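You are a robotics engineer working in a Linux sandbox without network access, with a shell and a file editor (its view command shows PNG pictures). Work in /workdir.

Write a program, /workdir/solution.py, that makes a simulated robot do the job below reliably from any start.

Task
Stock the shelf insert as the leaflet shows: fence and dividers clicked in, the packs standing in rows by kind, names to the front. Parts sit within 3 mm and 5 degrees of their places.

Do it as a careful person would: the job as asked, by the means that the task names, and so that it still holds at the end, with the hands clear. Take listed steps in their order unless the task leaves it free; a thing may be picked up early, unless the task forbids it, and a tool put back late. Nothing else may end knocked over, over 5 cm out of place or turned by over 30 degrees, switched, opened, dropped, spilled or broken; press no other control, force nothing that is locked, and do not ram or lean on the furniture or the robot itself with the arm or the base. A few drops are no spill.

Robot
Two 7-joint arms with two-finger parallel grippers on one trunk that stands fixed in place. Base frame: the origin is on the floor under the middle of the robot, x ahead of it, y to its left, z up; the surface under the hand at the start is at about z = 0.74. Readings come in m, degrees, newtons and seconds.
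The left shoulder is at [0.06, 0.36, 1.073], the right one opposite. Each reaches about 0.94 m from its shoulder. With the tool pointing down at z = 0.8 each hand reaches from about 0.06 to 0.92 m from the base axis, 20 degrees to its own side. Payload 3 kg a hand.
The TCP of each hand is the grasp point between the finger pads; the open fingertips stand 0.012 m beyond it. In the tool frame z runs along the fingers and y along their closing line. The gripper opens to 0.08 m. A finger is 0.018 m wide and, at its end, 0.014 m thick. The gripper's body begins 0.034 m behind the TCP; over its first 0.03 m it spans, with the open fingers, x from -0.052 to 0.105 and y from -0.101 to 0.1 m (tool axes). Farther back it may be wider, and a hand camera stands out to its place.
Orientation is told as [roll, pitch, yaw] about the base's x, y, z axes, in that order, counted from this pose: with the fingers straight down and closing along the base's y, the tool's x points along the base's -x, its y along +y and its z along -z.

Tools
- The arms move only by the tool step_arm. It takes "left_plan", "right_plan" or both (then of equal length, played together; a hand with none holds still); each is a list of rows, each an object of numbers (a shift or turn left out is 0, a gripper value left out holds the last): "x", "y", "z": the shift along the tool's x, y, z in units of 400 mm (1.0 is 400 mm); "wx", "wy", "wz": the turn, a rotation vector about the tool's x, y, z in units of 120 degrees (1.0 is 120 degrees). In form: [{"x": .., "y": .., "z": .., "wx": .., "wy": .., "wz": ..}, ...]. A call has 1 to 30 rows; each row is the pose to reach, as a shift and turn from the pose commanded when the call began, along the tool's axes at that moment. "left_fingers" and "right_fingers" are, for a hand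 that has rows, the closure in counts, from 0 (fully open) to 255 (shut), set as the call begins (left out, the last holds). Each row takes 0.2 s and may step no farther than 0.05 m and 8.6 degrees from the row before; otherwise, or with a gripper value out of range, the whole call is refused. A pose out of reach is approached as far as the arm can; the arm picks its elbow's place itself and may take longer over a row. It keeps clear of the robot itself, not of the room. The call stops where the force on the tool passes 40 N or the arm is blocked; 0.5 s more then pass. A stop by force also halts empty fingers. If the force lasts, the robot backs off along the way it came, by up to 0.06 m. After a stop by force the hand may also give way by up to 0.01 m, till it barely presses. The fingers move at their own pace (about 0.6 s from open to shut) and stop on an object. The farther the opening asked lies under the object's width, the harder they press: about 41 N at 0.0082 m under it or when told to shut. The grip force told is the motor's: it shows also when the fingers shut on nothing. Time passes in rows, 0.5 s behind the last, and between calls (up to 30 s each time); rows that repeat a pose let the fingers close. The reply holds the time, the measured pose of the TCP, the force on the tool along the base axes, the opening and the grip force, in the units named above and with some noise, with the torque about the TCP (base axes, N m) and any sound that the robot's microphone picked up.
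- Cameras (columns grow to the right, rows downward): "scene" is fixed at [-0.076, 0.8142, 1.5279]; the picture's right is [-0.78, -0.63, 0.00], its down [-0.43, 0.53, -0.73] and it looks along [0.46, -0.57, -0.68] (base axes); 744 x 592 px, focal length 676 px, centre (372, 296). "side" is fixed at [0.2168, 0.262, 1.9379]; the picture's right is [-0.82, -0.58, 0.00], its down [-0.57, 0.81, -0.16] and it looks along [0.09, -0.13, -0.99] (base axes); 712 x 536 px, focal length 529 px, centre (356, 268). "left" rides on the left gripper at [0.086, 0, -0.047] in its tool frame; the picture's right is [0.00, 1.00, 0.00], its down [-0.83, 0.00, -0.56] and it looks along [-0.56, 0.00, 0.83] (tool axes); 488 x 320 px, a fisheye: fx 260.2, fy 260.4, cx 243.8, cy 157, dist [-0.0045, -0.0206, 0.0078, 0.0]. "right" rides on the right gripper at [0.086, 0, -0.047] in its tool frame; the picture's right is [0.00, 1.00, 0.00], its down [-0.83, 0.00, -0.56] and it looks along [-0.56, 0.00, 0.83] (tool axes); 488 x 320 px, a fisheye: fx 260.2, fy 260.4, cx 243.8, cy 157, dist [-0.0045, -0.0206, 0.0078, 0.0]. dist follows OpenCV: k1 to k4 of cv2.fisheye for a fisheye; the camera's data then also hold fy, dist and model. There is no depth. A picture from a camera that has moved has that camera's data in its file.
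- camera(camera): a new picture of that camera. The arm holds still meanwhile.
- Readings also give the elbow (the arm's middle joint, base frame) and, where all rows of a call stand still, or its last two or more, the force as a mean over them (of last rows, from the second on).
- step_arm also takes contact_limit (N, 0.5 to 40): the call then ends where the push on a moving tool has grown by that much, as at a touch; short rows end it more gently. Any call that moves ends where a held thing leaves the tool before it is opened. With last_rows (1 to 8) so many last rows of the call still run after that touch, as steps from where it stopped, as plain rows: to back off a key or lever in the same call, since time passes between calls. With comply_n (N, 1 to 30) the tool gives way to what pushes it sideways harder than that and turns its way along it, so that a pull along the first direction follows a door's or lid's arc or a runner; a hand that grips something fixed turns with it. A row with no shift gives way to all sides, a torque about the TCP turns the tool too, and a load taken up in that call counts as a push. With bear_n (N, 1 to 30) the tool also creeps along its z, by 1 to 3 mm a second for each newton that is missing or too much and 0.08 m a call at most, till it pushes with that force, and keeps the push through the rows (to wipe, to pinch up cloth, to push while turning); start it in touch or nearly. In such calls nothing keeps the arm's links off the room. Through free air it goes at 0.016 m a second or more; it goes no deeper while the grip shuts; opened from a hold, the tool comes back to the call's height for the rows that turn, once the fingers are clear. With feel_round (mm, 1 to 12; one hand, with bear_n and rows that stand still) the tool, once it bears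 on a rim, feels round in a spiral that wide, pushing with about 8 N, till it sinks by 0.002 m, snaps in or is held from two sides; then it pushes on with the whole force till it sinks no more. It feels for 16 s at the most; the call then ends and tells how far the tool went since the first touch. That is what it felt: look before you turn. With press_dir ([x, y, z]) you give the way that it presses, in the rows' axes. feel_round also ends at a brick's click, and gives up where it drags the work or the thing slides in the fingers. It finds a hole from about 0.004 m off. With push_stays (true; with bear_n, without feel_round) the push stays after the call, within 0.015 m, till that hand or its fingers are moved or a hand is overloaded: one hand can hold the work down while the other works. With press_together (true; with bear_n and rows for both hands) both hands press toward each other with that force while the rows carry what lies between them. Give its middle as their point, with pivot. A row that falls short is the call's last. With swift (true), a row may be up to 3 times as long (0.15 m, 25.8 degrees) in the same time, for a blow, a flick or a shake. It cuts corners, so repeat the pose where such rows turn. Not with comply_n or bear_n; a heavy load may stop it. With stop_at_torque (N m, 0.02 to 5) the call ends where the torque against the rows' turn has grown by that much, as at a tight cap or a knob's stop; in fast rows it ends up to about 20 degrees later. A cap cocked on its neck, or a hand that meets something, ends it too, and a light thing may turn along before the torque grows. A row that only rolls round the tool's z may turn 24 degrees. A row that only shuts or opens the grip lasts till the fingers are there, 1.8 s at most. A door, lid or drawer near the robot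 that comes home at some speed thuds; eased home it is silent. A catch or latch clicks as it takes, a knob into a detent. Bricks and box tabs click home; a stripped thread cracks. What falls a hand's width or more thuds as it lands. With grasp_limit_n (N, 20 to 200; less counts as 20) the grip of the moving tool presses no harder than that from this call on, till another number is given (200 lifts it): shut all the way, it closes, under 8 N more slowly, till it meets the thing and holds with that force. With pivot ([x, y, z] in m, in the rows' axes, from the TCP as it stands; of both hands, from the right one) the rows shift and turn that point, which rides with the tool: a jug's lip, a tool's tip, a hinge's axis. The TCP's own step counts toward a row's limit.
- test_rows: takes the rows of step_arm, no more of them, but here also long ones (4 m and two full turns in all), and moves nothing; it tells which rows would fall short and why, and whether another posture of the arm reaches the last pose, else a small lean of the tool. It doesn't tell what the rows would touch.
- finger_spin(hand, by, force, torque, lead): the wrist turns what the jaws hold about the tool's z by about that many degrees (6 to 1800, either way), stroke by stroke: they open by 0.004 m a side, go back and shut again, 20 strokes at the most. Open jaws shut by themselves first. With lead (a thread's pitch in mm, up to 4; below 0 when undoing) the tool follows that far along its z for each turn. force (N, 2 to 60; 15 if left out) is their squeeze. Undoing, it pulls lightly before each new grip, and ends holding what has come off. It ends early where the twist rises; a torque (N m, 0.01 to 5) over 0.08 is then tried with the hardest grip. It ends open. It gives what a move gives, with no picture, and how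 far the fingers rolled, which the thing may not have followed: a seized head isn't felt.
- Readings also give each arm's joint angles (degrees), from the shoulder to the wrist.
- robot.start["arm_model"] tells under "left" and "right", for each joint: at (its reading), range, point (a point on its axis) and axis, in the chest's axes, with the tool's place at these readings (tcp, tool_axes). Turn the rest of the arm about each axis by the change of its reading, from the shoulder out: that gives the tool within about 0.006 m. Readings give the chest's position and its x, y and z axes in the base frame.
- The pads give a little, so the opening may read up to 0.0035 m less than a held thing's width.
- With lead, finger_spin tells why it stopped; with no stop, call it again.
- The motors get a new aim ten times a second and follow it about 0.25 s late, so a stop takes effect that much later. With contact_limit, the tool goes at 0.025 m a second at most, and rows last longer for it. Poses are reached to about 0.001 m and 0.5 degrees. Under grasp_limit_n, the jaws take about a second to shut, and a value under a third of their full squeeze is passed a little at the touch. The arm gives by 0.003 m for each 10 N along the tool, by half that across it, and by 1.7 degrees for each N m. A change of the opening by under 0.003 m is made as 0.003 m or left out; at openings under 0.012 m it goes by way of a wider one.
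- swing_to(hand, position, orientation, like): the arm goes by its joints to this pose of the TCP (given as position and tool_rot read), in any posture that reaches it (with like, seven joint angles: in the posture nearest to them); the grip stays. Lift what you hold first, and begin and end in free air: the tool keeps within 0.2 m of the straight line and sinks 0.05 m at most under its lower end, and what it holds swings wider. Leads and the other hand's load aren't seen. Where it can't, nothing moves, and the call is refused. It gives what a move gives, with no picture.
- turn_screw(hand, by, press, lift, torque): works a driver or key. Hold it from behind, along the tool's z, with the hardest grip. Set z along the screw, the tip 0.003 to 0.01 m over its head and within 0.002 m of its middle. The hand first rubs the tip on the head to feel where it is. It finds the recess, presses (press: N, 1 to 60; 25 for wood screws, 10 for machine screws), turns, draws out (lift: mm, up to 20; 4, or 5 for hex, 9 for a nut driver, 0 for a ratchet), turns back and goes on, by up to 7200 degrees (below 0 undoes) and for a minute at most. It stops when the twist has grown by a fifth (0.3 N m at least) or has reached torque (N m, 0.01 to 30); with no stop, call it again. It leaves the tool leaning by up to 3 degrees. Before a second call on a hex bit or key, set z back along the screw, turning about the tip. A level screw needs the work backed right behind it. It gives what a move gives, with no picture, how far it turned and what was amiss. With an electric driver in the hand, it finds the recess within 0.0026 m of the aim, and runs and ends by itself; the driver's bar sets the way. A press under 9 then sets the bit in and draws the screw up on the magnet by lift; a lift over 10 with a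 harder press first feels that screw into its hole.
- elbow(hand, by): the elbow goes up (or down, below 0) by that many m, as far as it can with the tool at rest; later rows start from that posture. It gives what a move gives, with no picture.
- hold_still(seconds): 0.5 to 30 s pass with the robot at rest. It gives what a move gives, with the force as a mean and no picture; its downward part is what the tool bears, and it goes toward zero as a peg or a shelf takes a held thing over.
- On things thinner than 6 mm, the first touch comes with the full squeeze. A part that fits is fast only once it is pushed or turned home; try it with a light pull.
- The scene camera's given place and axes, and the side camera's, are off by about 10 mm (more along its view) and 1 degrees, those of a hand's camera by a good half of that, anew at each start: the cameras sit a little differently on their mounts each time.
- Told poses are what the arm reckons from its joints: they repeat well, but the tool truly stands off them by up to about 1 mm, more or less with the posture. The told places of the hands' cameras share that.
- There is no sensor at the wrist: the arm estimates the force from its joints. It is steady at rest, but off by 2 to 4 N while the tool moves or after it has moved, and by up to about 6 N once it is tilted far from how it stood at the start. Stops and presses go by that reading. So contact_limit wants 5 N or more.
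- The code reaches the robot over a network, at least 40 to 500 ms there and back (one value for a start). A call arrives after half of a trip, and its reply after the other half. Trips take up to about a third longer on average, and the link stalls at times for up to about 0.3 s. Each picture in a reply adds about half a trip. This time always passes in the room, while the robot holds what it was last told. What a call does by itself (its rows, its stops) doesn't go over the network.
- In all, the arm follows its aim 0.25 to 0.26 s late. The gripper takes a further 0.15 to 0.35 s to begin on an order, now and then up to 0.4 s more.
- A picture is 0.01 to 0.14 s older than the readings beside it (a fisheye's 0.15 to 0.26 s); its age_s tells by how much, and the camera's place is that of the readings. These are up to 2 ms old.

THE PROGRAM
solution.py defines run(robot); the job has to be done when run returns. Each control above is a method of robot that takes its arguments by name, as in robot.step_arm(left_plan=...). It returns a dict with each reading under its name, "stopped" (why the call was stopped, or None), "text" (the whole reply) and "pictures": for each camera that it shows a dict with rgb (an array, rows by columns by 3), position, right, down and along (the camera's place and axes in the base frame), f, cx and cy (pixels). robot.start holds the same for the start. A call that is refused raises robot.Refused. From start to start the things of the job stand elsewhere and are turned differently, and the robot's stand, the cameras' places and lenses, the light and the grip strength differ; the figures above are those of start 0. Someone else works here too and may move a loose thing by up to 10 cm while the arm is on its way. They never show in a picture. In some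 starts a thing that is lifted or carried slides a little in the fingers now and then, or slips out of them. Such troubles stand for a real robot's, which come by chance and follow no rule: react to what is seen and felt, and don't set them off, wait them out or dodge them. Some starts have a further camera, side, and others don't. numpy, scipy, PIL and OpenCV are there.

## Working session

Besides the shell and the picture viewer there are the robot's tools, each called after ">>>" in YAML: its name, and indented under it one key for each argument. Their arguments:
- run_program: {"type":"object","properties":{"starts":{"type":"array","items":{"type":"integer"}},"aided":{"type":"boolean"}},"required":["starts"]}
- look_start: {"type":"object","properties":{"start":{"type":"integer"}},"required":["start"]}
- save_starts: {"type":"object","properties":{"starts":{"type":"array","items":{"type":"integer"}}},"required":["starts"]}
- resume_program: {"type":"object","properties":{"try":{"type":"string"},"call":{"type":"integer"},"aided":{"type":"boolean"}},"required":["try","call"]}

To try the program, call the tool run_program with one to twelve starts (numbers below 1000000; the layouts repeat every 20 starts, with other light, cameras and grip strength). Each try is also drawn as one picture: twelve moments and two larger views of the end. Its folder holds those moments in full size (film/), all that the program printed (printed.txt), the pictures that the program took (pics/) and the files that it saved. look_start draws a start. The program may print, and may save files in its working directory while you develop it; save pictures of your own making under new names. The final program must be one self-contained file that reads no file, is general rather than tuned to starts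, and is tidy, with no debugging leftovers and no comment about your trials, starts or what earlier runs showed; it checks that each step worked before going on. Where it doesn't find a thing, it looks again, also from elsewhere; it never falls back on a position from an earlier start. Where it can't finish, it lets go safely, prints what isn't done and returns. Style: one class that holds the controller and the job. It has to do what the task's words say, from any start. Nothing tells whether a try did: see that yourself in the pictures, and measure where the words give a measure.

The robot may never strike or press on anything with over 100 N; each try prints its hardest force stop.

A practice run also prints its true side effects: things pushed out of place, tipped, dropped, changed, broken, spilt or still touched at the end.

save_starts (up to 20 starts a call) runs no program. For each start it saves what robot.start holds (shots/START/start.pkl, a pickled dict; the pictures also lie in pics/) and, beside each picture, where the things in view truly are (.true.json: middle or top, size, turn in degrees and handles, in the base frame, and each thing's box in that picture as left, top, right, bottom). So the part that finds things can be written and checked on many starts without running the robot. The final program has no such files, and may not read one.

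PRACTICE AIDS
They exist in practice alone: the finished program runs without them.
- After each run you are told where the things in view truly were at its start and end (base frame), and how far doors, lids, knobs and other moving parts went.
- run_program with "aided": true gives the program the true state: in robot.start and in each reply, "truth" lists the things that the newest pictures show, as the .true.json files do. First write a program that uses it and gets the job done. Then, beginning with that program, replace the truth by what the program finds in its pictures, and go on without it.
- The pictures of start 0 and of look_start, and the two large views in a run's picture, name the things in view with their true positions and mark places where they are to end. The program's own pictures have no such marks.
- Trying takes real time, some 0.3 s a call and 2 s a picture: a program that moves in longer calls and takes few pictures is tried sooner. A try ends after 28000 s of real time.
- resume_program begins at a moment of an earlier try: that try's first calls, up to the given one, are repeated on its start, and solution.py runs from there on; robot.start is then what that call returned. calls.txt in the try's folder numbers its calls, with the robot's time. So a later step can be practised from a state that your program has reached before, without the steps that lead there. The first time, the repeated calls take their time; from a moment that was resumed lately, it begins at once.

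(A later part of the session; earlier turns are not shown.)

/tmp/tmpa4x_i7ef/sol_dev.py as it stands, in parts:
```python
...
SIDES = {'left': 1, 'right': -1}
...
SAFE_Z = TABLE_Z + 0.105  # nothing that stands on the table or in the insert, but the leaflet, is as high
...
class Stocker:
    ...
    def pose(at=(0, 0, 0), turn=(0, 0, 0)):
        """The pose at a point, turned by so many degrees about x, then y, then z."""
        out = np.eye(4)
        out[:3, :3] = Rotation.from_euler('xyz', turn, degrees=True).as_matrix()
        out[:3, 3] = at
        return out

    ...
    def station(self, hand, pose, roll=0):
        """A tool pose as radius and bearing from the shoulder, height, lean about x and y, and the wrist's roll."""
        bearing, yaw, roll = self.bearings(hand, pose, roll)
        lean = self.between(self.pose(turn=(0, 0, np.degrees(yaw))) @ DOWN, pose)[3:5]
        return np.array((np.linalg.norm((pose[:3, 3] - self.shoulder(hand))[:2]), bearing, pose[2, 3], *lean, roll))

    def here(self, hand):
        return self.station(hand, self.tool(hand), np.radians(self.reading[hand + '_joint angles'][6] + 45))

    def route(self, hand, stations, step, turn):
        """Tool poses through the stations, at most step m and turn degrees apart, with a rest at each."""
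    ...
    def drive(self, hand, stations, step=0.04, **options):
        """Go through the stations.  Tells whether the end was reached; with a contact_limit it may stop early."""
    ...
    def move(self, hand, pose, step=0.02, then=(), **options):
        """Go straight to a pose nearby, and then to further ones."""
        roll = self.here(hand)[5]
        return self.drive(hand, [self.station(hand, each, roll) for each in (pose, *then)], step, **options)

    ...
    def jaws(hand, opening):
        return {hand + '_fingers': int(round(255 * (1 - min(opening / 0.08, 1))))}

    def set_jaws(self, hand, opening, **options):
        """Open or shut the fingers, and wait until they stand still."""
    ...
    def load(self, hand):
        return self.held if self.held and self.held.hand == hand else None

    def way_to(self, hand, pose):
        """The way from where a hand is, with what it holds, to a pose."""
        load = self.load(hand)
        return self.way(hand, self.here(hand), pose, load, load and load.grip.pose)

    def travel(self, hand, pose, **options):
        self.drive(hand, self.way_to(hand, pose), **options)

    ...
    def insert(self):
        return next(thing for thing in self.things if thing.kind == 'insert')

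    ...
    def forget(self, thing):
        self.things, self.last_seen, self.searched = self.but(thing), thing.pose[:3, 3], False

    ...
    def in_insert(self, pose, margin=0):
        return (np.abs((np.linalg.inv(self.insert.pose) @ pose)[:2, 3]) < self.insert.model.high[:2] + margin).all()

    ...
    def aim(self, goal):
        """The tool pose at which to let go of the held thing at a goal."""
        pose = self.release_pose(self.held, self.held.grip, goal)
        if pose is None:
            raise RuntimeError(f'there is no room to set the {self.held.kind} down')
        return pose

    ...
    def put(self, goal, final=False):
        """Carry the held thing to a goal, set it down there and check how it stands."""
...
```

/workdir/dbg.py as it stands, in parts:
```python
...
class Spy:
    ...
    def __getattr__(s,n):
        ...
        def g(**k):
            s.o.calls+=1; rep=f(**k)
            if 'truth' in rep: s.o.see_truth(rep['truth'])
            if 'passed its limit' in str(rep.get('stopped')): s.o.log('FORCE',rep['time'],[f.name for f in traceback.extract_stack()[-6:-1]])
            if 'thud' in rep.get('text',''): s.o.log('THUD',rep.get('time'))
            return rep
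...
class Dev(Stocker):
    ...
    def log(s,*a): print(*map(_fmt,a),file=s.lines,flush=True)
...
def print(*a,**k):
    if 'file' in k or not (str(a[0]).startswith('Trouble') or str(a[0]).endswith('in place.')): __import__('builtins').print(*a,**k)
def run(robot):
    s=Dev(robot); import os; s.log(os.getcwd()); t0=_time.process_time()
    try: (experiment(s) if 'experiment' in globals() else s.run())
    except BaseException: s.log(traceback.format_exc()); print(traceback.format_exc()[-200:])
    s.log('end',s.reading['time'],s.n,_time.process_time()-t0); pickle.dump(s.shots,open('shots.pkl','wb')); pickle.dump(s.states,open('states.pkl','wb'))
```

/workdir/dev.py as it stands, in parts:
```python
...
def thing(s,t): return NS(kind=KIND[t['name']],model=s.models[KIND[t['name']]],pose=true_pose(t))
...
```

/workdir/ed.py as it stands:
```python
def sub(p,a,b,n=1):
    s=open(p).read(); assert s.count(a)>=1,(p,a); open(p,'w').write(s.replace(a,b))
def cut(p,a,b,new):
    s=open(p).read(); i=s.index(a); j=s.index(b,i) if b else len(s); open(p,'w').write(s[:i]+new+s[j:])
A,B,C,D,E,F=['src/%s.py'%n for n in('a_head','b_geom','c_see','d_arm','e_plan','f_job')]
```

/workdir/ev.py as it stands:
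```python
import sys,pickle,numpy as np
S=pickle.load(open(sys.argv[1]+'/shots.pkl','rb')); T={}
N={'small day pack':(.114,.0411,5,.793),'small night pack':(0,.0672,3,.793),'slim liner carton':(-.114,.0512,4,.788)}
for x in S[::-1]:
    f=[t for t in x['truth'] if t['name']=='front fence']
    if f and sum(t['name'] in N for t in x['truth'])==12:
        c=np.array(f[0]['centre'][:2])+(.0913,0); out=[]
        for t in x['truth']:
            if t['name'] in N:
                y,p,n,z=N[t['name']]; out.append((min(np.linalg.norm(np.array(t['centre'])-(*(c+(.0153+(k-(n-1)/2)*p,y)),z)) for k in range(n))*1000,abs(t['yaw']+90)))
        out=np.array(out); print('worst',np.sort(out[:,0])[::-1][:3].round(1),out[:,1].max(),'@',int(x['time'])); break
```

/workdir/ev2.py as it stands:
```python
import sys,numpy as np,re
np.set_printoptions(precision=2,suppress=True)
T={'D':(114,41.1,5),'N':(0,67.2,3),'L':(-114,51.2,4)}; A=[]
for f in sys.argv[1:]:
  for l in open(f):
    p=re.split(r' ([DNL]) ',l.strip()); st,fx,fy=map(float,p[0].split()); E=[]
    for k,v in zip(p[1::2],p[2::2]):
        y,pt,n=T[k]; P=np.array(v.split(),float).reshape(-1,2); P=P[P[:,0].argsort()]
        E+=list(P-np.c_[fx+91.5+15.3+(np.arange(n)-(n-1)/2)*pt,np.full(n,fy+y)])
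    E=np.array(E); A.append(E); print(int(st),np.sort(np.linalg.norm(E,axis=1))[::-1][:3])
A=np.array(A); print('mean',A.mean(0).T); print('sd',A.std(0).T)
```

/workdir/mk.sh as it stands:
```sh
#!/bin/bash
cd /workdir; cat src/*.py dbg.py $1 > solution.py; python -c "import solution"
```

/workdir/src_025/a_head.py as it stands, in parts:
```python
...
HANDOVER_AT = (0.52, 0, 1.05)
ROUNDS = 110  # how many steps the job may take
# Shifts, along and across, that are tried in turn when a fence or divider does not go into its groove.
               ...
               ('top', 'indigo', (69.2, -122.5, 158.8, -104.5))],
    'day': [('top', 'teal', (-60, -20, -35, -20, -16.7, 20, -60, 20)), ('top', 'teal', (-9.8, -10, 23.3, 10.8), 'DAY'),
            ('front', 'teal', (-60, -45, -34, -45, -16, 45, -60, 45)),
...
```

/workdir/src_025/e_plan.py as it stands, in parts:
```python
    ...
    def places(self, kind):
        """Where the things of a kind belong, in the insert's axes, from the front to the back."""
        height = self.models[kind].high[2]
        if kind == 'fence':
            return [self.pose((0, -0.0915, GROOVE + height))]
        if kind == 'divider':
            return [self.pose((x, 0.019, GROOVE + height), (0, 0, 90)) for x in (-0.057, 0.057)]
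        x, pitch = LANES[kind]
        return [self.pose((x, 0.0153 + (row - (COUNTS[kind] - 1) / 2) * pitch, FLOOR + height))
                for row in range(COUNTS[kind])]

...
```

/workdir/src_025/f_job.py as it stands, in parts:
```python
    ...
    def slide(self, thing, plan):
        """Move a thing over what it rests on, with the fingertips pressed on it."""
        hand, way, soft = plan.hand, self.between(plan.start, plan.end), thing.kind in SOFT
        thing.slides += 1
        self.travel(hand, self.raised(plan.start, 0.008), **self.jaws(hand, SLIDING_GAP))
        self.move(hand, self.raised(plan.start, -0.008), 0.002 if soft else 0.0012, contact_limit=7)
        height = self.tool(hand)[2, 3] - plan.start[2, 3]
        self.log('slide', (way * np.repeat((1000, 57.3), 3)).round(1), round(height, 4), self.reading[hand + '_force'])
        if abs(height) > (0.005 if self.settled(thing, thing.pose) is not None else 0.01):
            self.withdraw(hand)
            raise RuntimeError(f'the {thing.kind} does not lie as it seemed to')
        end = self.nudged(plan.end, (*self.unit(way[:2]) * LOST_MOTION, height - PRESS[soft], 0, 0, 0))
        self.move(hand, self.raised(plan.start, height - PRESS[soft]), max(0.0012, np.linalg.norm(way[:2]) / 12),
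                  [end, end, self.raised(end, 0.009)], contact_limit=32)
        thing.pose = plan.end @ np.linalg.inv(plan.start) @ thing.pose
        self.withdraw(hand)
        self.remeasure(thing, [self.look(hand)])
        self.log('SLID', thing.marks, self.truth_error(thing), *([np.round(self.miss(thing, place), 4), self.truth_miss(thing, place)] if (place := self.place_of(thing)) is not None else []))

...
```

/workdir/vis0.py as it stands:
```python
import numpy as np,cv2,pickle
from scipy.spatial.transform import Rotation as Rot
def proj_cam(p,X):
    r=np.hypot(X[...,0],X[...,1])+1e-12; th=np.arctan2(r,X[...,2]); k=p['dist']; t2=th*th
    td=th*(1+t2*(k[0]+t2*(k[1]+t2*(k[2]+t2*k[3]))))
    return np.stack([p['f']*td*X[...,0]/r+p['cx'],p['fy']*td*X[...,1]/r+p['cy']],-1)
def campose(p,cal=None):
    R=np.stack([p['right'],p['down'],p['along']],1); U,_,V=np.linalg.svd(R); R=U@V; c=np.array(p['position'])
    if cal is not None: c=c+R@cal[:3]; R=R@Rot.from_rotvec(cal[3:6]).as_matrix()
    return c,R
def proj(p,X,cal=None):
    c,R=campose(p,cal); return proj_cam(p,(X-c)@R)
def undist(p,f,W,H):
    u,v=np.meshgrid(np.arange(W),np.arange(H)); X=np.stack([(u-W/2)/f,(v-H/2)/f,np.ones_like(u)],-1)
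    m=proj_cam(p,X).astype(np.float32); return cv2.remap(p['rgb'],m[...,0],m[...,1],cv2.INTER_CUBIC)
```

View /workdir/v/m.png

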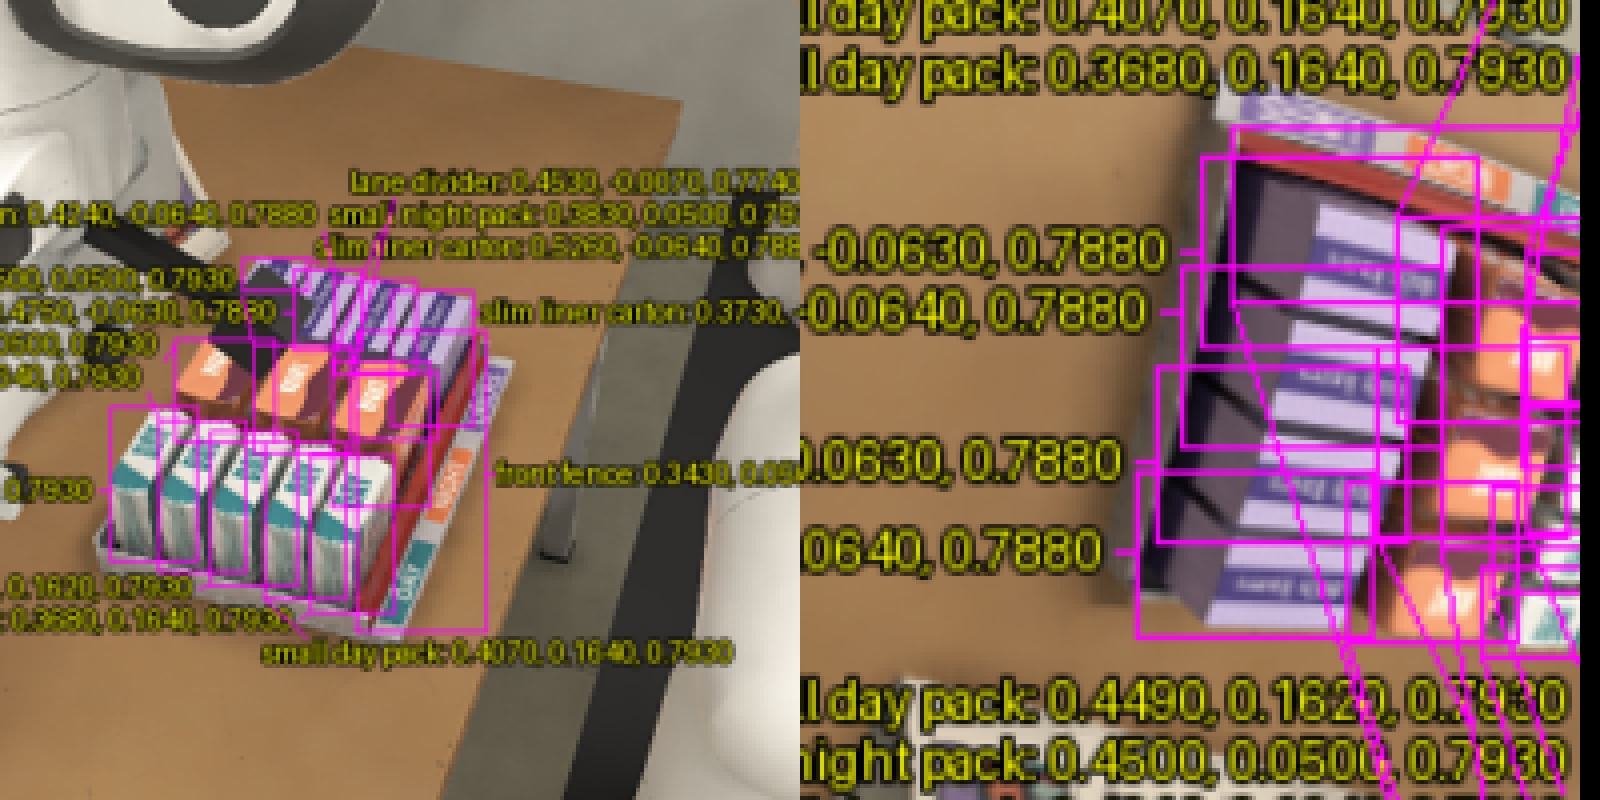

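```bash
cd /workdir; cat leaf.py leaf2.py leaf3.py | cut -c1-220; ls -la v/*leaf* v/*lf* 2>/dev/null; python - <<'E'
import json,glob
f=sorted(glob.glob('shots/0/pics/*.true.json')); print(f); d=json.load(open(f[0])); print(str(d)[:1500])
E
```

```text
from vis0 import *
S=[s for s in pickle.load(open('runs/005_start12/shots.pkl','rb')) if s['tag']=='leaf']
ims=[undist(s['pic'],900,1100,1000)[::-1,::-1].copy() for s in S]
cv2.imwrite('v/a.png',ims[0][...,::-1])
pickle.dump(ims,open('v/leafims.pkl','wb'))
from vis0 import *
ims=pickle.load(open('v/leafims.pkl','rb'))
k=4; m=15
src=np.float32([[205,443],[867,411],[877,861],[241,917]]); dst=(np.float32([[0,0],[346,0],[346,249],[0,249]])+m)*k
H0=cv2.getPerspectiveTransform(src,dst); sz=((346+2*m)*k,(249+2*m)*k)
ref=cv2.warpPerspective(ims[0],H0,sz,flags=cv2.INTER_CUBIC)
sift=cv2.SIFT_create(); g=lambda i:cv2.cvtColor(i,cv2.COLOR_RGB2GRAY)
k0,d0=sift.detectAndCompute(g(ims[0]),None); acc=[]
for im in ims:
    k1,d1=sift.detectAndCompute(g(im),None)
    mm=[a for a,b in cv2.BFMatcher().knnMatch(d1,d0,k=2) if a.distance<.7*b.distance]
    H,inl=cv2.findHomography(np.float32([k1[a.queryIdx].pt for a in mm]),np.float32([k0[a.trainIdx].pt for a in mm]),cv2.RANSAC,3)
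    w=cv2.warpPerspective(im,H0@H,sz,flags=cv2.INTER_CUBIC)
    try: cc,W=cv2.findTransformECC(g(ref).astype('f4'),g(w).astype('f4'),np.eye(3,dtype='f4'),cv2.MOTION_HOMOGRAPHY,(3,60,1e-6),None,5)
    except Exception as e: print(e); continue
    print(inl.sum(),cc)
    acc.append(cv2.warpPerspective(im,np.linalg.inv(W)@H0@H,sz,flags=cv2.INTER_CUBIC).astype('f4'))
A=np.mean(acc,0); np.save('v/leaf.npy',A)
Sh=np.clip((A+1.2*(A-cv2.GaussianBlur(A,(0,0),6)))*1.4,0,255).astype('u1')
for x in range(0,350,10): cv2.line(Sh,((x+m)*k,0),((x+m)*k,20 if x%50 else 40),(0,0,255),1)
for y in range(0,250,10): cv2.line(Sh,(0,(y+m)*k),(20 if y%50 else 40,(y+m)*k),(0,0,255),1)
cv2.imwrite('v/a.png',Sh[...,::-1])
import numpy as np,cv2
from scipy.signal import find_peaks
A=np.load('v/leaf.npy'); G=A.mean(2); k=4;m=15
def mins(p,prom=2):
    p=cv2.GaussianBlur(p[None].astype('f4'),(0,0),1)[0]
    i,_=find_peaks(-p,prominence=prom); return np.round([(j+0.5*(p[j-1]-p[j+1])/(p[j-1]-2*p[j]+p[j+1]))/k-m for j in i],1)
def edges(p,prom=0.5):
    p=cv2.GaussianBlur(p[None].astype('f4'),(0,0),1)[0]; g=np.gradient(p); a=abs(g)
    i,_=find_peaks(a,prominence=prom); return ' '.join('%s%.1f'%('+' if g[j]>0 else '-',(j+0.5*(a[j-1]-a[j+1])/(a[j-1]-2*a[j]+a[j+1]))/k-m) for j in i)
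for nm,(a,b) in dict(day1=(25,45),day2=(65,90),night=(145,200),lin1=(250,280),lin2=(295,325)).items():
    p=G[:,(a+m)*k:(b+m)*k].mean(1); print(nm,'min',mins(p)); print('   edges',edges(p))
for y in (27,68,109,150,191,217,238):
    p=G[(y-4+m)*k:(y+4+m)*k].mean(0); print(y,'min',mins(p)); print('   edges',edges(p))
-rw-r--r-- 1 agent agent 20141696 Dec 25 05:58 v/leaf.npy
-rw-r--r-- 1 agent agent 39600698 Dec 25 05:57 v/leafims.pkl
['shots/0/pics/000_left.true.json', 'shots/0/pics/000_right.true.json', 'shots/0/pics/000_scene.true.json', 'shots/0/pics/000_side.true.json']
{'time_s': 0.0, 'things': [{'name': 'small day pack', 'centre': [0.38, 0.346, 0.779], 'size': [0.097, 0.035, 0.079], 'yaw': 0.0, 'tilt': 0, 'foot_top_z': [0.74, 0.819], 'box': [263, -89, 323, 7]}, {'name': 'slim liner carton', 'centre': [0.635, 0.277, 0.774], 'size': [0.094, 0.045, 0.068], 'yaw': -178.0, 'tilt': 0, 'foot_top_z': [0.74, 0.808], 'box': [210, 108, 248, 187]}, {'name': 'small night pack', 'centre': [0.39, 0.433, 0.779], 'size': [0.095, 0.057, 0.079], 'yaw': -158.0, 'tilt': 0, 'foot_top_z': [0.74, 0.819], 'box': [310, -76, 405, 28]}, {'name': 'small day pack', 'centre': [0.528, 0.418, 0.779], 'size': [0.097, 0.035, 0.079], 'yaw': -176.0, 'tilt': 0, 'foot_top_z': [0.74, 0.819], 'box': [314, 35, 369, 129]}, {'name': 'slim liner carton', 'centre': [0.388, 0.622, 0.774], 'size': [0.094, 0.045, 0.068], 'yaw': 56.0, 'tilt': 0, 'foot_top_z': [0.74, 0.808], 'box': [409, -45, 498, 55]}, {'name': 'small day pack', 'centre': [0.552, 0.487, 0.779], 'size': [0.097, 0.035, 0.079], 'yaw': -1.0, 'tilt': 0, 'foot_top_z': [0.74, 0.819], 'box': [351, 55, 410, 146]}, {'name': 'small night pack', 'centre': [0.314, -0.242, 0.779], 'size': [0.095, 0.057, 0.079], 'yaw': -3.0, 'tilt': 0, 'foot_top_z': [0.74, 0.819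], 'box': [-21, 12, -17, 18]}, {'name': 'small day pack', 'centre': [0.481, -0.252, 0.779], 'size': [0.097, 0.035, 0.079], 'yaw': -170.0, 'tilt': 0, 'foot_top_z': [0.74, 0.819], 'box': [-43, 50, 1, 124]}, {'name': 'slim liner carton', 'centre': [0.342, -0.319, 0.774], 'size': [0.
```

View /workdir/start0/pics/000_side.png

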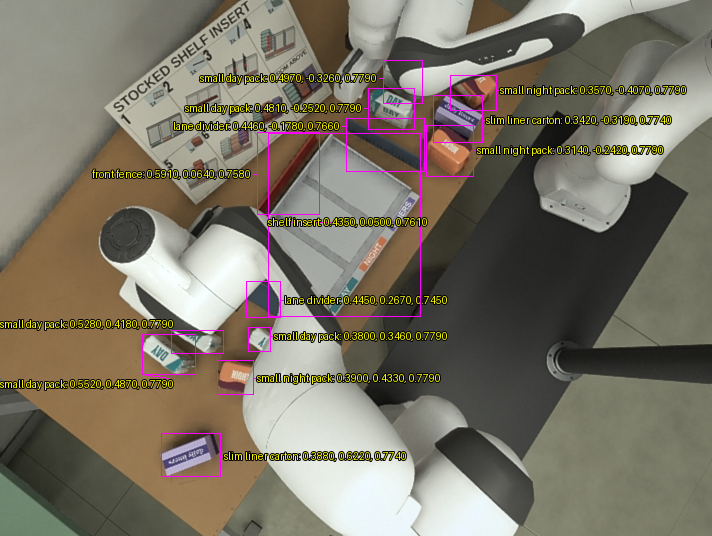

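```bash
cd /workdir; python leaf3.py | cut -c1-260; python - <<'E'
import numpy as np,cv2
A=np.load('v/leaf.npy'); Sh=np.clip((A+1.2*(A-cv2.GaussianBlur(A,(0,0),6)))*1.4,0,255).astype('u1')
cv2.imwrite('v/m.png',cv2.resize(Sh[...,::-1],None,fx=.7,fy=.7,interpolation=cv2.INTER_AREA))
E
```

```text
day1 min [  2.9   9.4  44.1  50.5  85.   91.4 126.3 132.5 167.4 173.6 224.3 245.2]
   edges --1.2 +4.4 -7.7 +11.7 -41.6 +45.4 -48.7 +52.8 -82.4 +86.3 -89.7 +94.1 -123.8 +127.4 -130.7 +135.2 -164.7 +168.5 -171.9 +176.2 -207.3 +227.5 -243.8 +249.9 -261.4
day2 min [  3.2   9.5  44.5  50.7  85.5  91.7 127.  132.7 168.3 173.9 218.  245.8]
   edges --1.7 +4.6 -7.9 +12.2 -42.2 +45.7 -49.0 +53.0 -83.1 +86.8 -90.0 +94.0 -124.4 -131.0 +135.3 -165.7 -172.3 +176.4 -208.4 +226.9 -244.0 +249.8 -263.3
night min [  2.8  14.3  69.1  81.3 136.3 148.7 207.2 216.6 224.9 247. ]
   edges --1.4 +5.6 -11.8 +16.1 -67.2 +71.6 -78.7 +83.2 -134.4 +139.0 -146.0 +150.7 -203.8 +209.2 +230.5 -245.2 +250.5
lin1 min [  3.5  10.6  53.8  61.5 104.9 112.8 156.3 164.1 216.8 246.8]
   edges --1.1 +5.4 -8.8 +12.5 -52.0 +55.9 -59.7 +63.6 -102.9 +106.9 -110.8 +114.7 -154.2 +158.3 -162.1 +166.2 -207.6 +230.6 -245.1 +251.1
lin2 min [  2.9  10.6  53.9  61.9 104.8 112.8 156.2 164.4 217.3 246.7]
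   edges --0.5 +4.9 -8.6 +12.5 -52.0 +56.0 -59.9 +63.8 -102.8 +106.8 -110.7 +114.7 -154.2 +158.3 -162.3 +166.4 -208.1 +229.6 -244.8 +250.5
27 min [  2.8  10.6 125.8 235.6 332.1 341.3]
   edges +-14.3 --2.0 -8.6 +14.0 -103.2 -111.7 -123.9 +129.2 -213.8 +238.7 -330.1 +334.5 -339.2 +345.1 -359.9
68 min [  2.5  10.5 122.8 184.2 235.8 332.  341.7]
   edges +-14.2 --2.4 +4.0 -8.4 +13.1 -102.9 -111.4 +133.5 -212.9 +239.6 -330.3 +334.6 -339.5 +346.0 -359.9
109 min [  2.4  10.4 124.8 222.1 236.2 330.5 342. ]
   edges +-14.2 --2.5 +3.9 -8.3 +13.1 -103.4 -111.5 +129.0 -218.0 +240.1 +334.3 -339.9 +346.1 -359.9
150 min [  2.1  10.3 107.1 116.2 236.2 332.8 342.3]
   edges +-14.3 --3.3 +3.8 -8.2 +12.9 -103.5 -111.4 +124.8 +133.7 -218.6 +239.9 -330.9 +335.3 -340.0 +346.5 -360.0
191 min [  2.   10.3 125.2 236.4 333.1 342.7]
   edges +-14.3 --2.8 +3.8 -8.0 +13.3 -102.7 -111.6 +128.8 -216.3 +240.7 -331.1 +335.6 -340.7 +347.1 -360.1
217 min [  6.6 338.2]
   edges +-14.2 --1.4 +347.0 -360.1
238 min [  0.6  15.3 100.4 128.3 216.4 243.5 330.5 344.5]
   edges +-14.3 --3.5 +2.1 -11.4 +104.4 -125.2 +130.2 -214.5 +219.7 -240.0 +334.0 -342.4 +347.9 -360.1
```

View /workdir/v/m.png

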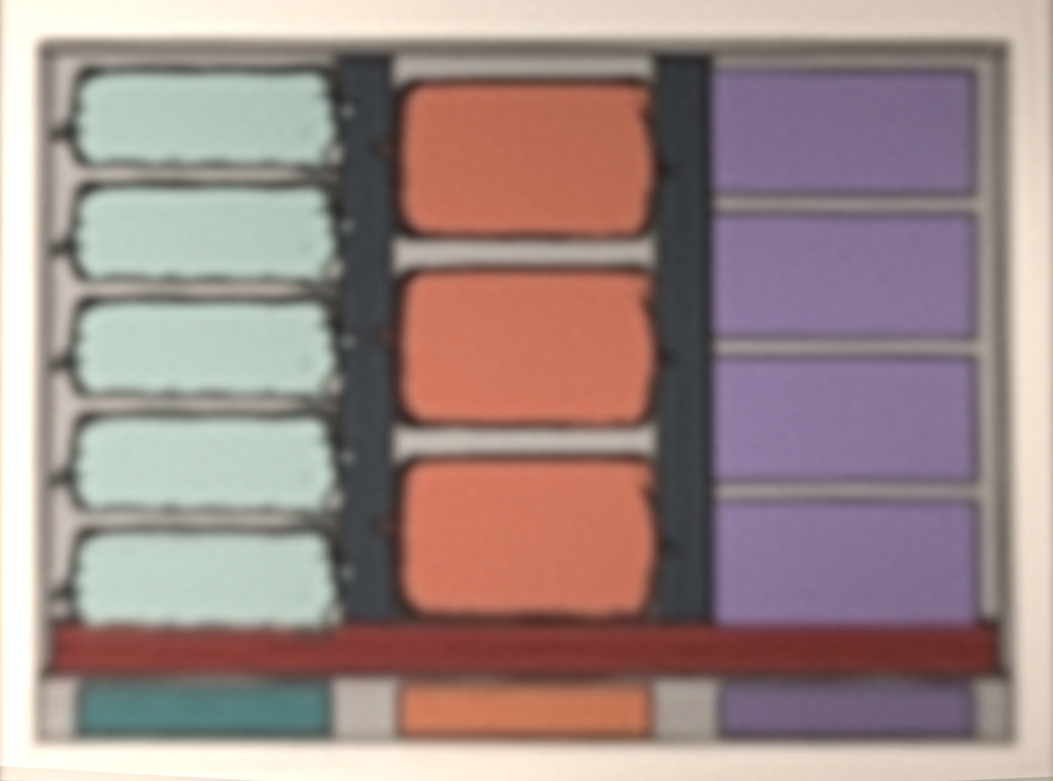

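```bash
cd /workdir; python - <<'E'
import re,glob,numpy as np,collections
np.set_printoptions(precision=2,suppress=True)
D=collections.defaultdict(list); S=collections.defaultdict(list); nrun=0
for f in glob.glob('runs/02[0-4]_*/log.txt'):
    nrun+=1; kind=None
    for l in open(f):
        if l.startswith('== '): kind=l.split()[1]
        m=re.match(r'(PUT|final|examine) (day|night|liner) .*err\[([^\]]*)\]( |$)',l)
        if m and m.group(1)!='examine':
            e=np.array(m.group(3).split(),float)
            if abs(e[:2]).max()<6: D[m.group(1),m.group(2)].append(e)
        m=re.match(r'PUT (day|night|liner) .*TRUE\[([^\]]*)\]',l)
        if m:
            e=np.array(m.group(2).split(),float)
            if abs(e[:2]).max()<8 and abs(e[3]+90)<10: S['put',m.group(1)].append(e[:2])
        m=re.match(r'SLID .*TRUE\[([^\]]*)\]',l)
        if m: S['slid',kind].append(np.array(m.group(1).split(),float)[:2])
for k,v in sorted(D.items()):
    v=np.array(v); r=np.linalg.norm(v[:,:2],axis=1); print(k,len(v),'mean',v.mean(0),'sd',v.std(0),'r',np.percentile(r,(50,90,99,100)))
for k,v in sorted(S.items()):
    v=np.array(v); r=np.linalg.norm(v,axis=1); print(k,len(v),'mean',v.mean(0),'sd',v.std(0),'r',np.percentile(r,(50,75,90,99,100)))
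print(nrun)
E
grep -h "fell short" runs/02[2-4]_*/log.txt | cut -c1-150 | sort | uniq -c | sort -rn | head -20
```

```text
('PUT', 'day') 228 mean [ 0.01  0.27  0.5  -0.48] sd [0.84 0.8  0.   1.46] r [0.82 1.7  3.29 5.87]
('PUT', 'liner') 218 mean [-0.04  0.02 -0.01  0.1 ] sd [0.83 0.53 0.09 0.49] r [0.82 1.41 2.05 2.86]
('PUT', 'night') 208 mean [ 0.08 -0.19  0.5   0.11] sd [0.82 1.05 0.   0.76] r [0.86 1.78 4.48 4.85]
('final', 'day') 145 mean [-0.02  0.55  0.5  -0.77] sd [0.51 0.4  0.   0.37] r [0.78 1.24 1.49 1.5 ]
('final', 'liner') 116 mean [0.19 0.18 0.   0.02] sd [0.62 0.39 0.   0.4 ] r [0.7  1.13 1.66 1.89]
('final', 'night') 86 mean [-0.13  0.11  0.5  -0.1 ] sd [0.52 0.42 0.   0.36] r [0.61 1.01 1.4  1.61]
('put', 'day') 191 mean [-0.75 -0.14] sd [1.5  1.11] r [1.49 2.3  3.2  4.6  6.35]
('put', 'liner') 114 mean [0.27 0.1 ] sd [1.76 1.  ] r [1.35 2.1  3.22 5.   5.75]
('put', 'night') 73 mean [2.08 0.22] sd [3.41 1.06] r [1.35 6.58 7.7  7.76 7.76]
('slid', 'day') 111 mean [ 0.29 -0.53] sd [0.96 0.86] r [1.17 1.67 2.15 2.85 3.28]
('slid', 'liner') 81 mean [ 0.01 -0.26] sd [0.94 0.9 ] r [1.1  1.49 2.06 2.31 2.76]
('slid', 'night') 96 mean [-0.2   0.03] sd [1.16 0.87] r [1.12 1.64 2.06 3.87 4.61]
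46
      1 TROUBLE the right arm fell short[38.6, 65.6, 18.7, 27.7, -17.0, 88.1, -73.3]: row 8 (row 8: the arm is stretched; shor 1185 pic 148
      1 TROUBLE the right arm fell short[-85.7, -57.9, 100.9, 163.7, 3.6, -33.2, -103.3]: row 6 (row 6: joint 6 at its end (1  1636 pic 190
      1 TROUBLE the left arm fell short[35.8, 75.2, 15.2, 26.4, -7.9, 86.4, -48.0]: row 2 (row 2: the arm is stretched; short  1684 pic 202
      1 TROUBLE the left arm fell short[35.6, 76.0, 15.8, 27.4, -8.5, 85.0, -47.8]: row 2 (row 2: the arm is stretched; short  1684 pic 202
      1 TROUBLE the left arm fell short[-49.0, -98.6, 95.0, 152.3, 157.3, 70.7, -208.4]: row 6 (row 6: joint 2, 7 at its end ( 504.6 pic 74
      1 TROUBLE the left arm fell short[-4.4, 20.7, 3.9, 147.5, 1.2, -32.9, -2.5]: row 2 (row 2: joint 6 at its end (1 is at t 1648 pic 214
      1 TROUBLE the left arm fell short[-33.9, -52.1, 80.8, 163.8, 0.9, -33.9, -37.0]: row 1 (row 1: joint 6 at its end (1 is  1274 pic 153
      1 TROUBLE the left arm fell short[-146.5, 44.7, 108.5, 167.7, -57.7, 49.4, -144.6]: row 9 (row 9: the arm would meet the 1041 pic 152
      1 TROUBLE the left arm fell short[-111.8, -31.8, 163.4, 121.6, -17.0, -33.1, -158.6]: row 14 (row 14: joint 3, 6 at its  736.9 pic 115
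```

```bash
cd /workdir; cat xi.py; head -1 runs/024_start313/log.txt; cat sm.sh; grep -h "^SLIP" runs/0[12][0-9]_*/log.txt | awk '{print $2}' | sort | uniq -c; grep -h "^SLIP" runs/02[0-4]_*/log.txt | head -60 | cut -c1-90
```

```text
def experiment(s):
    import os
    n=int(os.getcwd().split('start')[1]); rng=np.random.default_rng(n); put=s.put
    todo=set(rng.choice(np.arange(2,13),3,replace=False).tolist()); count=[0]
    def put2(goal,final=False):
        t=s.held
        if final and t.kind in LANES:
            index=1+sum(o.kind in LANES and o is not t and s.place_of(o) is not None for o in s.things)
            if index in todo:
                todo.discard(index); hand=t.hand; st=s.way_to(hand,s.aim(goal))[:-1]
                poses=s.route(hand,[s.here(hand),*st],.01,3); inv=np.linalg.inv(t.grip.pose)
                over=[p for p in poses if s.in_insert(p@inv,0.0) and p[2,3]>SAFE_Z]
                if over:
                    p=over[rng.integers(len(over))]
                    s.drive(hand,st[:-1]+[s.station(hand,p,st[-1][5])],.03)
                    s.held=None; s.set_jaws(hand,.08); s.forget(t)
                    s.log('#### drop',index,t.kind,(np.linalg.inv(s.insert.pose)@t.pose)[:3,3].round(3),round(np.degrees(np.arctan2(t.pose[1,0],t.pose[0,0]))),s.reading['time'])
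                    raise RuntimeError('dropped')
        return put(goal,final)
    s.put=put2; s.run()
/workdir/runs/024_start313
#!/bin/bash
# sm.sh NNN : summary of a batch
for d in runs/$1_*; do echo "## ${d#runs/} $(tail -1 $d/log.txt | cut -c1-30) slides $(grep -c ^slide $d/log.txt) unreached $(grep -c ^unreached $d/log.txt) $(grep -E '^(touch|press|== (fence|divider))' $d/log.txt | awk '/^==/{printf " |%s",substr($2,1,1)} /^touch/{printf " %.1f",$4*1000} /^press/{printf "%s",($5=="True"?"!":"-")}') $(python ev.py $d)"
grep -E '^(TROUBLE|SLIP|GONE|UNSEEN|short|width|no |handover|FORCE|CAP|Trace)' $d/log.txt | grep -v 'slipped out' | sed -E 's/^(handover [a-z]+ [^ ]+ [^ ]+ [^ ]+).*/\1/; s/^(UNSEEN [a-z]+).*/\1/; s/ from .*//' | cut -c1-${2:-110} | paste -sd';' | cut -c1-900 | grep .; done
     20 day
      2 divider
      2 fence
     13 liner
     18 night
SLIP night [0.379 -0.299 0.874] from [0.378 -0.299 0.78]
SLIP liner [0.576 -0.334 0.88] from [0.576 -0.334 0.774]
SLIP liner [0.577 -0.334 0.88] from [0.577 -0.334 0.774]
SLIP liner [0.577 -0.333 0.818] from [0.577 -0.335 0.774]
SLIP day [0.565 0.329 0.88] from [0.564 0.329 0.78]
SLIP day [0.679 -0.362 0.865] from [0.678 -0.362 0.78]
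SLIP liner [0.62 -0.337 0.885] from [0.637 -0.58 0.774]
SLIP day [0.701 -0.267 0.893] from [0.662 -0.447 0.78]
SLIP day [0.583 -0.272 0.8] from [0.584 -0.279 0.757]
SLIP day [0.574 -0.265 0.803] from [0.575 -0.27 0.757]
SLIP liner [0.51 0.483 0.893] from [0.446 0.528 0.774]
SLIP night [0.361 0.323 0.916] from [0.361 0.323 0.78]
SLIP night [0.453 -0.533 0.896] from [0.451 -0.535 0.78]
SLIP night [0.584 -0.119 0.898] from [0.385 -0.484 0.78]
SLIP liner [0.432 -0.312 0.891] from [0.411 -0.377 0.774]
SLIP liner [0.574 0.393 0.898] from [0.468 0.548 0.774]
SLIP liner [0.596 -0.339 0.894] from [0.58 -0.411 0.774]
SLIP night [0.563 0.002 0.841] from [0.574 0.002 0.794]
SLIP day [0.738 -0.233 0.892] from [0.742 -0.236 0.78]
SLIP divider [0.561 0.091 0.877] from [0.572 0.224 0.766]
SLIP divider [0.766 0.206 0.879] from [0.766 0.207 0.766]
SLIP day [0.63 -0.177 0.898] from [0.607 -0.273 0.78]
SLIP day [0.678 0.468 0.888] from [0.678 0.467 0.78]
SLIP day [0.325 0.225 0.881] from [0.324 0.225 0.78]
SLIP day [0.549 -0.34 0.898] from [0.541 -0.368 0.78]
SLIP day [0.563 0.467 0.897] from [0.505 0.425 0.78]
SLIP day [0.604 -0.28 0.897] from [0.582 -0.337 0.78]
SLIP night [0.466 -0.274 0.885] from [0.439 -0.333 0.78]
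SLIP night [0.603 -0.36 0.891] from [0.603 -0.36 0.78]
SLIP night [0.603 -0.362 0.85] from [0.663 -0.401 0.78]
SLIP night [0.602 -0.362 0.892] from [0.602 -0.36 0.78]
SLIP night [0.54 -0.315 0.891] from [0.495 -0.285 0.78]
SLIP night [0.502 -0.289 0.892] from [0.554 -0.325 0.78]
SLIP night [0.554 -0.326 0.892] from [0.554 -0.325 0.78]
SLIP night [0.553 0.495 0.891] from [0.553 0.495 0.78]
SLIP night [0.553 -0.324 0.891] from [0.553 -0.325 0.78]
SLIP night [0.471 -0.219 0.891] from [0.356 -0.324 0.78]
SLIP night [0.411 -0.285 0.891] from [0.411 -0.285 0.78]
SLIP fence [0.657 0.03 0.856] from [0.658 0.03 0.758]
SLIP day [0.617 0.552 0.897] from [0.617 0.555 0.78]
SLIP liner [0.516 -0.336 0.869] from [0.577 -0.295 0.774]
SLIP liner [0.545 -0.318 0.884] from [0.575 -0.296 0.774]
SLIP liner [0.61 -0.317 0.885] from [0.576 -0.377 0.774]
SLIP day [0.468 0.155 0.897] from [0.613 0.421 0.78]
SLIP day [0.565 -0.272 0.833] from [0.479 -0.281 0.78]
SLIP day [0.617 0.368 0.899] from [0.484 0.249 0.78]
SLIP liner [0.591 0.281 0.886] from [0.592 0.282 0.774]
SLIP day [0.635 -0.356 0.893] from [0.635 -0.356 0.78]
SLIP day [0.725 0.298 0.868] from [0.487 0.066 0.771]
SLIP night [0.52 -0.308 0.898] from [0.451 -0.534 0.78]
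SLIP day [0.631 -0.128 0.899] from [0.618 -0.155 0.78]
SLIP day [0.527 0.41 0.886] from [0.528 0.418 0.78]
SLIP night [0.356 -0.407 0.892] from [0.356 -0.407 0.78]
SLIP fence [0.605 0.003 0.862] from [0.605 0.004 0.758]
SLIP liner [0.523 -0.023 0.93] from [0.683 0.383 0.774]
```

```bash
cd /workdir; python - <<'E'
from ed import *
sub(E,"0.0153 +","0.0155 +")
sub(A,"""('top', 'teal', (-60, -20, -35, -20, -16.7, 20, -60, 20)), ('top', 'teal', (-9.8, -10, 23.3, 10.8), 'DAY'),""","""('top', 'teal', (-60, -20, -35.5, -20, -17.2, 20, -60, 20)),
            ('top', 'teal', (-10.3, -10, 22.8, 10.8), 'DAY'),""")
sub(F,"        thing.slides += 1\n        self.travel(","        thing.slides, self.inspected = thing.slides + 1, False\n        self.travel(")
sub(A,"ROUNDS = 110","ROUNDS = 150")
sub('dbg.py',"            if 'thud' in","""            if n=='step_arm' and 'out of reach' in rep['text']:
                h=[h for h in SIDES if h+'_plan' in k][0]; s.o.log('SHORT',h,rep['time'],len(k[h+'_plan']),[f.name for f in traceback.extract_stack()[-6:-2]],rep[h+'_position'],rep[h+'_joint angles'],rep['text'].split('arm can')[-1][:80].replace('\\n',' '))
            if n=='test_rows' and 'every row' not in rep['text']: s.o.log('unreached',rep['text'][rep['text'].find('(row'):][:60].replace('\\n',' '))
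            if 'thud' in""")
sub('dbg.py',">2700",">3300")
sub('ev.py',"(.0913,0)","(.0915,0)"); sub('ev.py',".0153",".0155"); sub('ev2.py',"15.3","15.5")
E
cat > xj.py <<'E'
def experiment(s):
    import os
    n=int(os.getcwd().split('start')[1]); rng=np.random.default_rng(n); put=s.put
    if n<5000: return s.run()
    todo=set(rng.choice(np.arange(0,18),5,replace=False).tolist()); count=[-1]
    def put2(goal,final=False):
        t=s.held; count[0]+=1
        if count[0] in todo:
            hand=t.hand; st=s.way_to(hand,s.aim(goal))[:-1]
            poses=s.route(hand,[s.here(hand),*st],.01,3); inv=np.linalg.inv(t.grip.pose)
            high=[i for i,p in enumerate(poses) if p[2,3]>SAFE_Z]
            over=[i for i in high if s.in_insert(poses[i]@inv,0.04)]
            pool=over if over and rng.random()<.6 else high
            if pool and len(st)>1:
                i=pool[rng.integers(len(pool))]; a,b=poses[max(high[0],i-4)],poses[min(len(poses)-1,i+4)]
                s.drive(hand,st[:-1]+[s.station(hand,a,st[-1][5])],.03)
                s.held=None; s.move(hand,b,.025,**s.jaws(hand,.08)); s.set_jaws(hand,.08); t.pose=b@inv; s.forget(t)
                s.log('#### drop',count[0],t.kind,(np.linalg.inv(s.insert.pose)@t.pose)[:3,3].round(3),round(np.degrees(np.arctan2(t.pose[1,0],t.pose[0,0]))),s.reading['time'])
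                raise RuntimeError('dropped')
        return put(goal,final)
    s.put=put2; s.run()
E
./mk.sh xj.py
```

```text
(no output)
```

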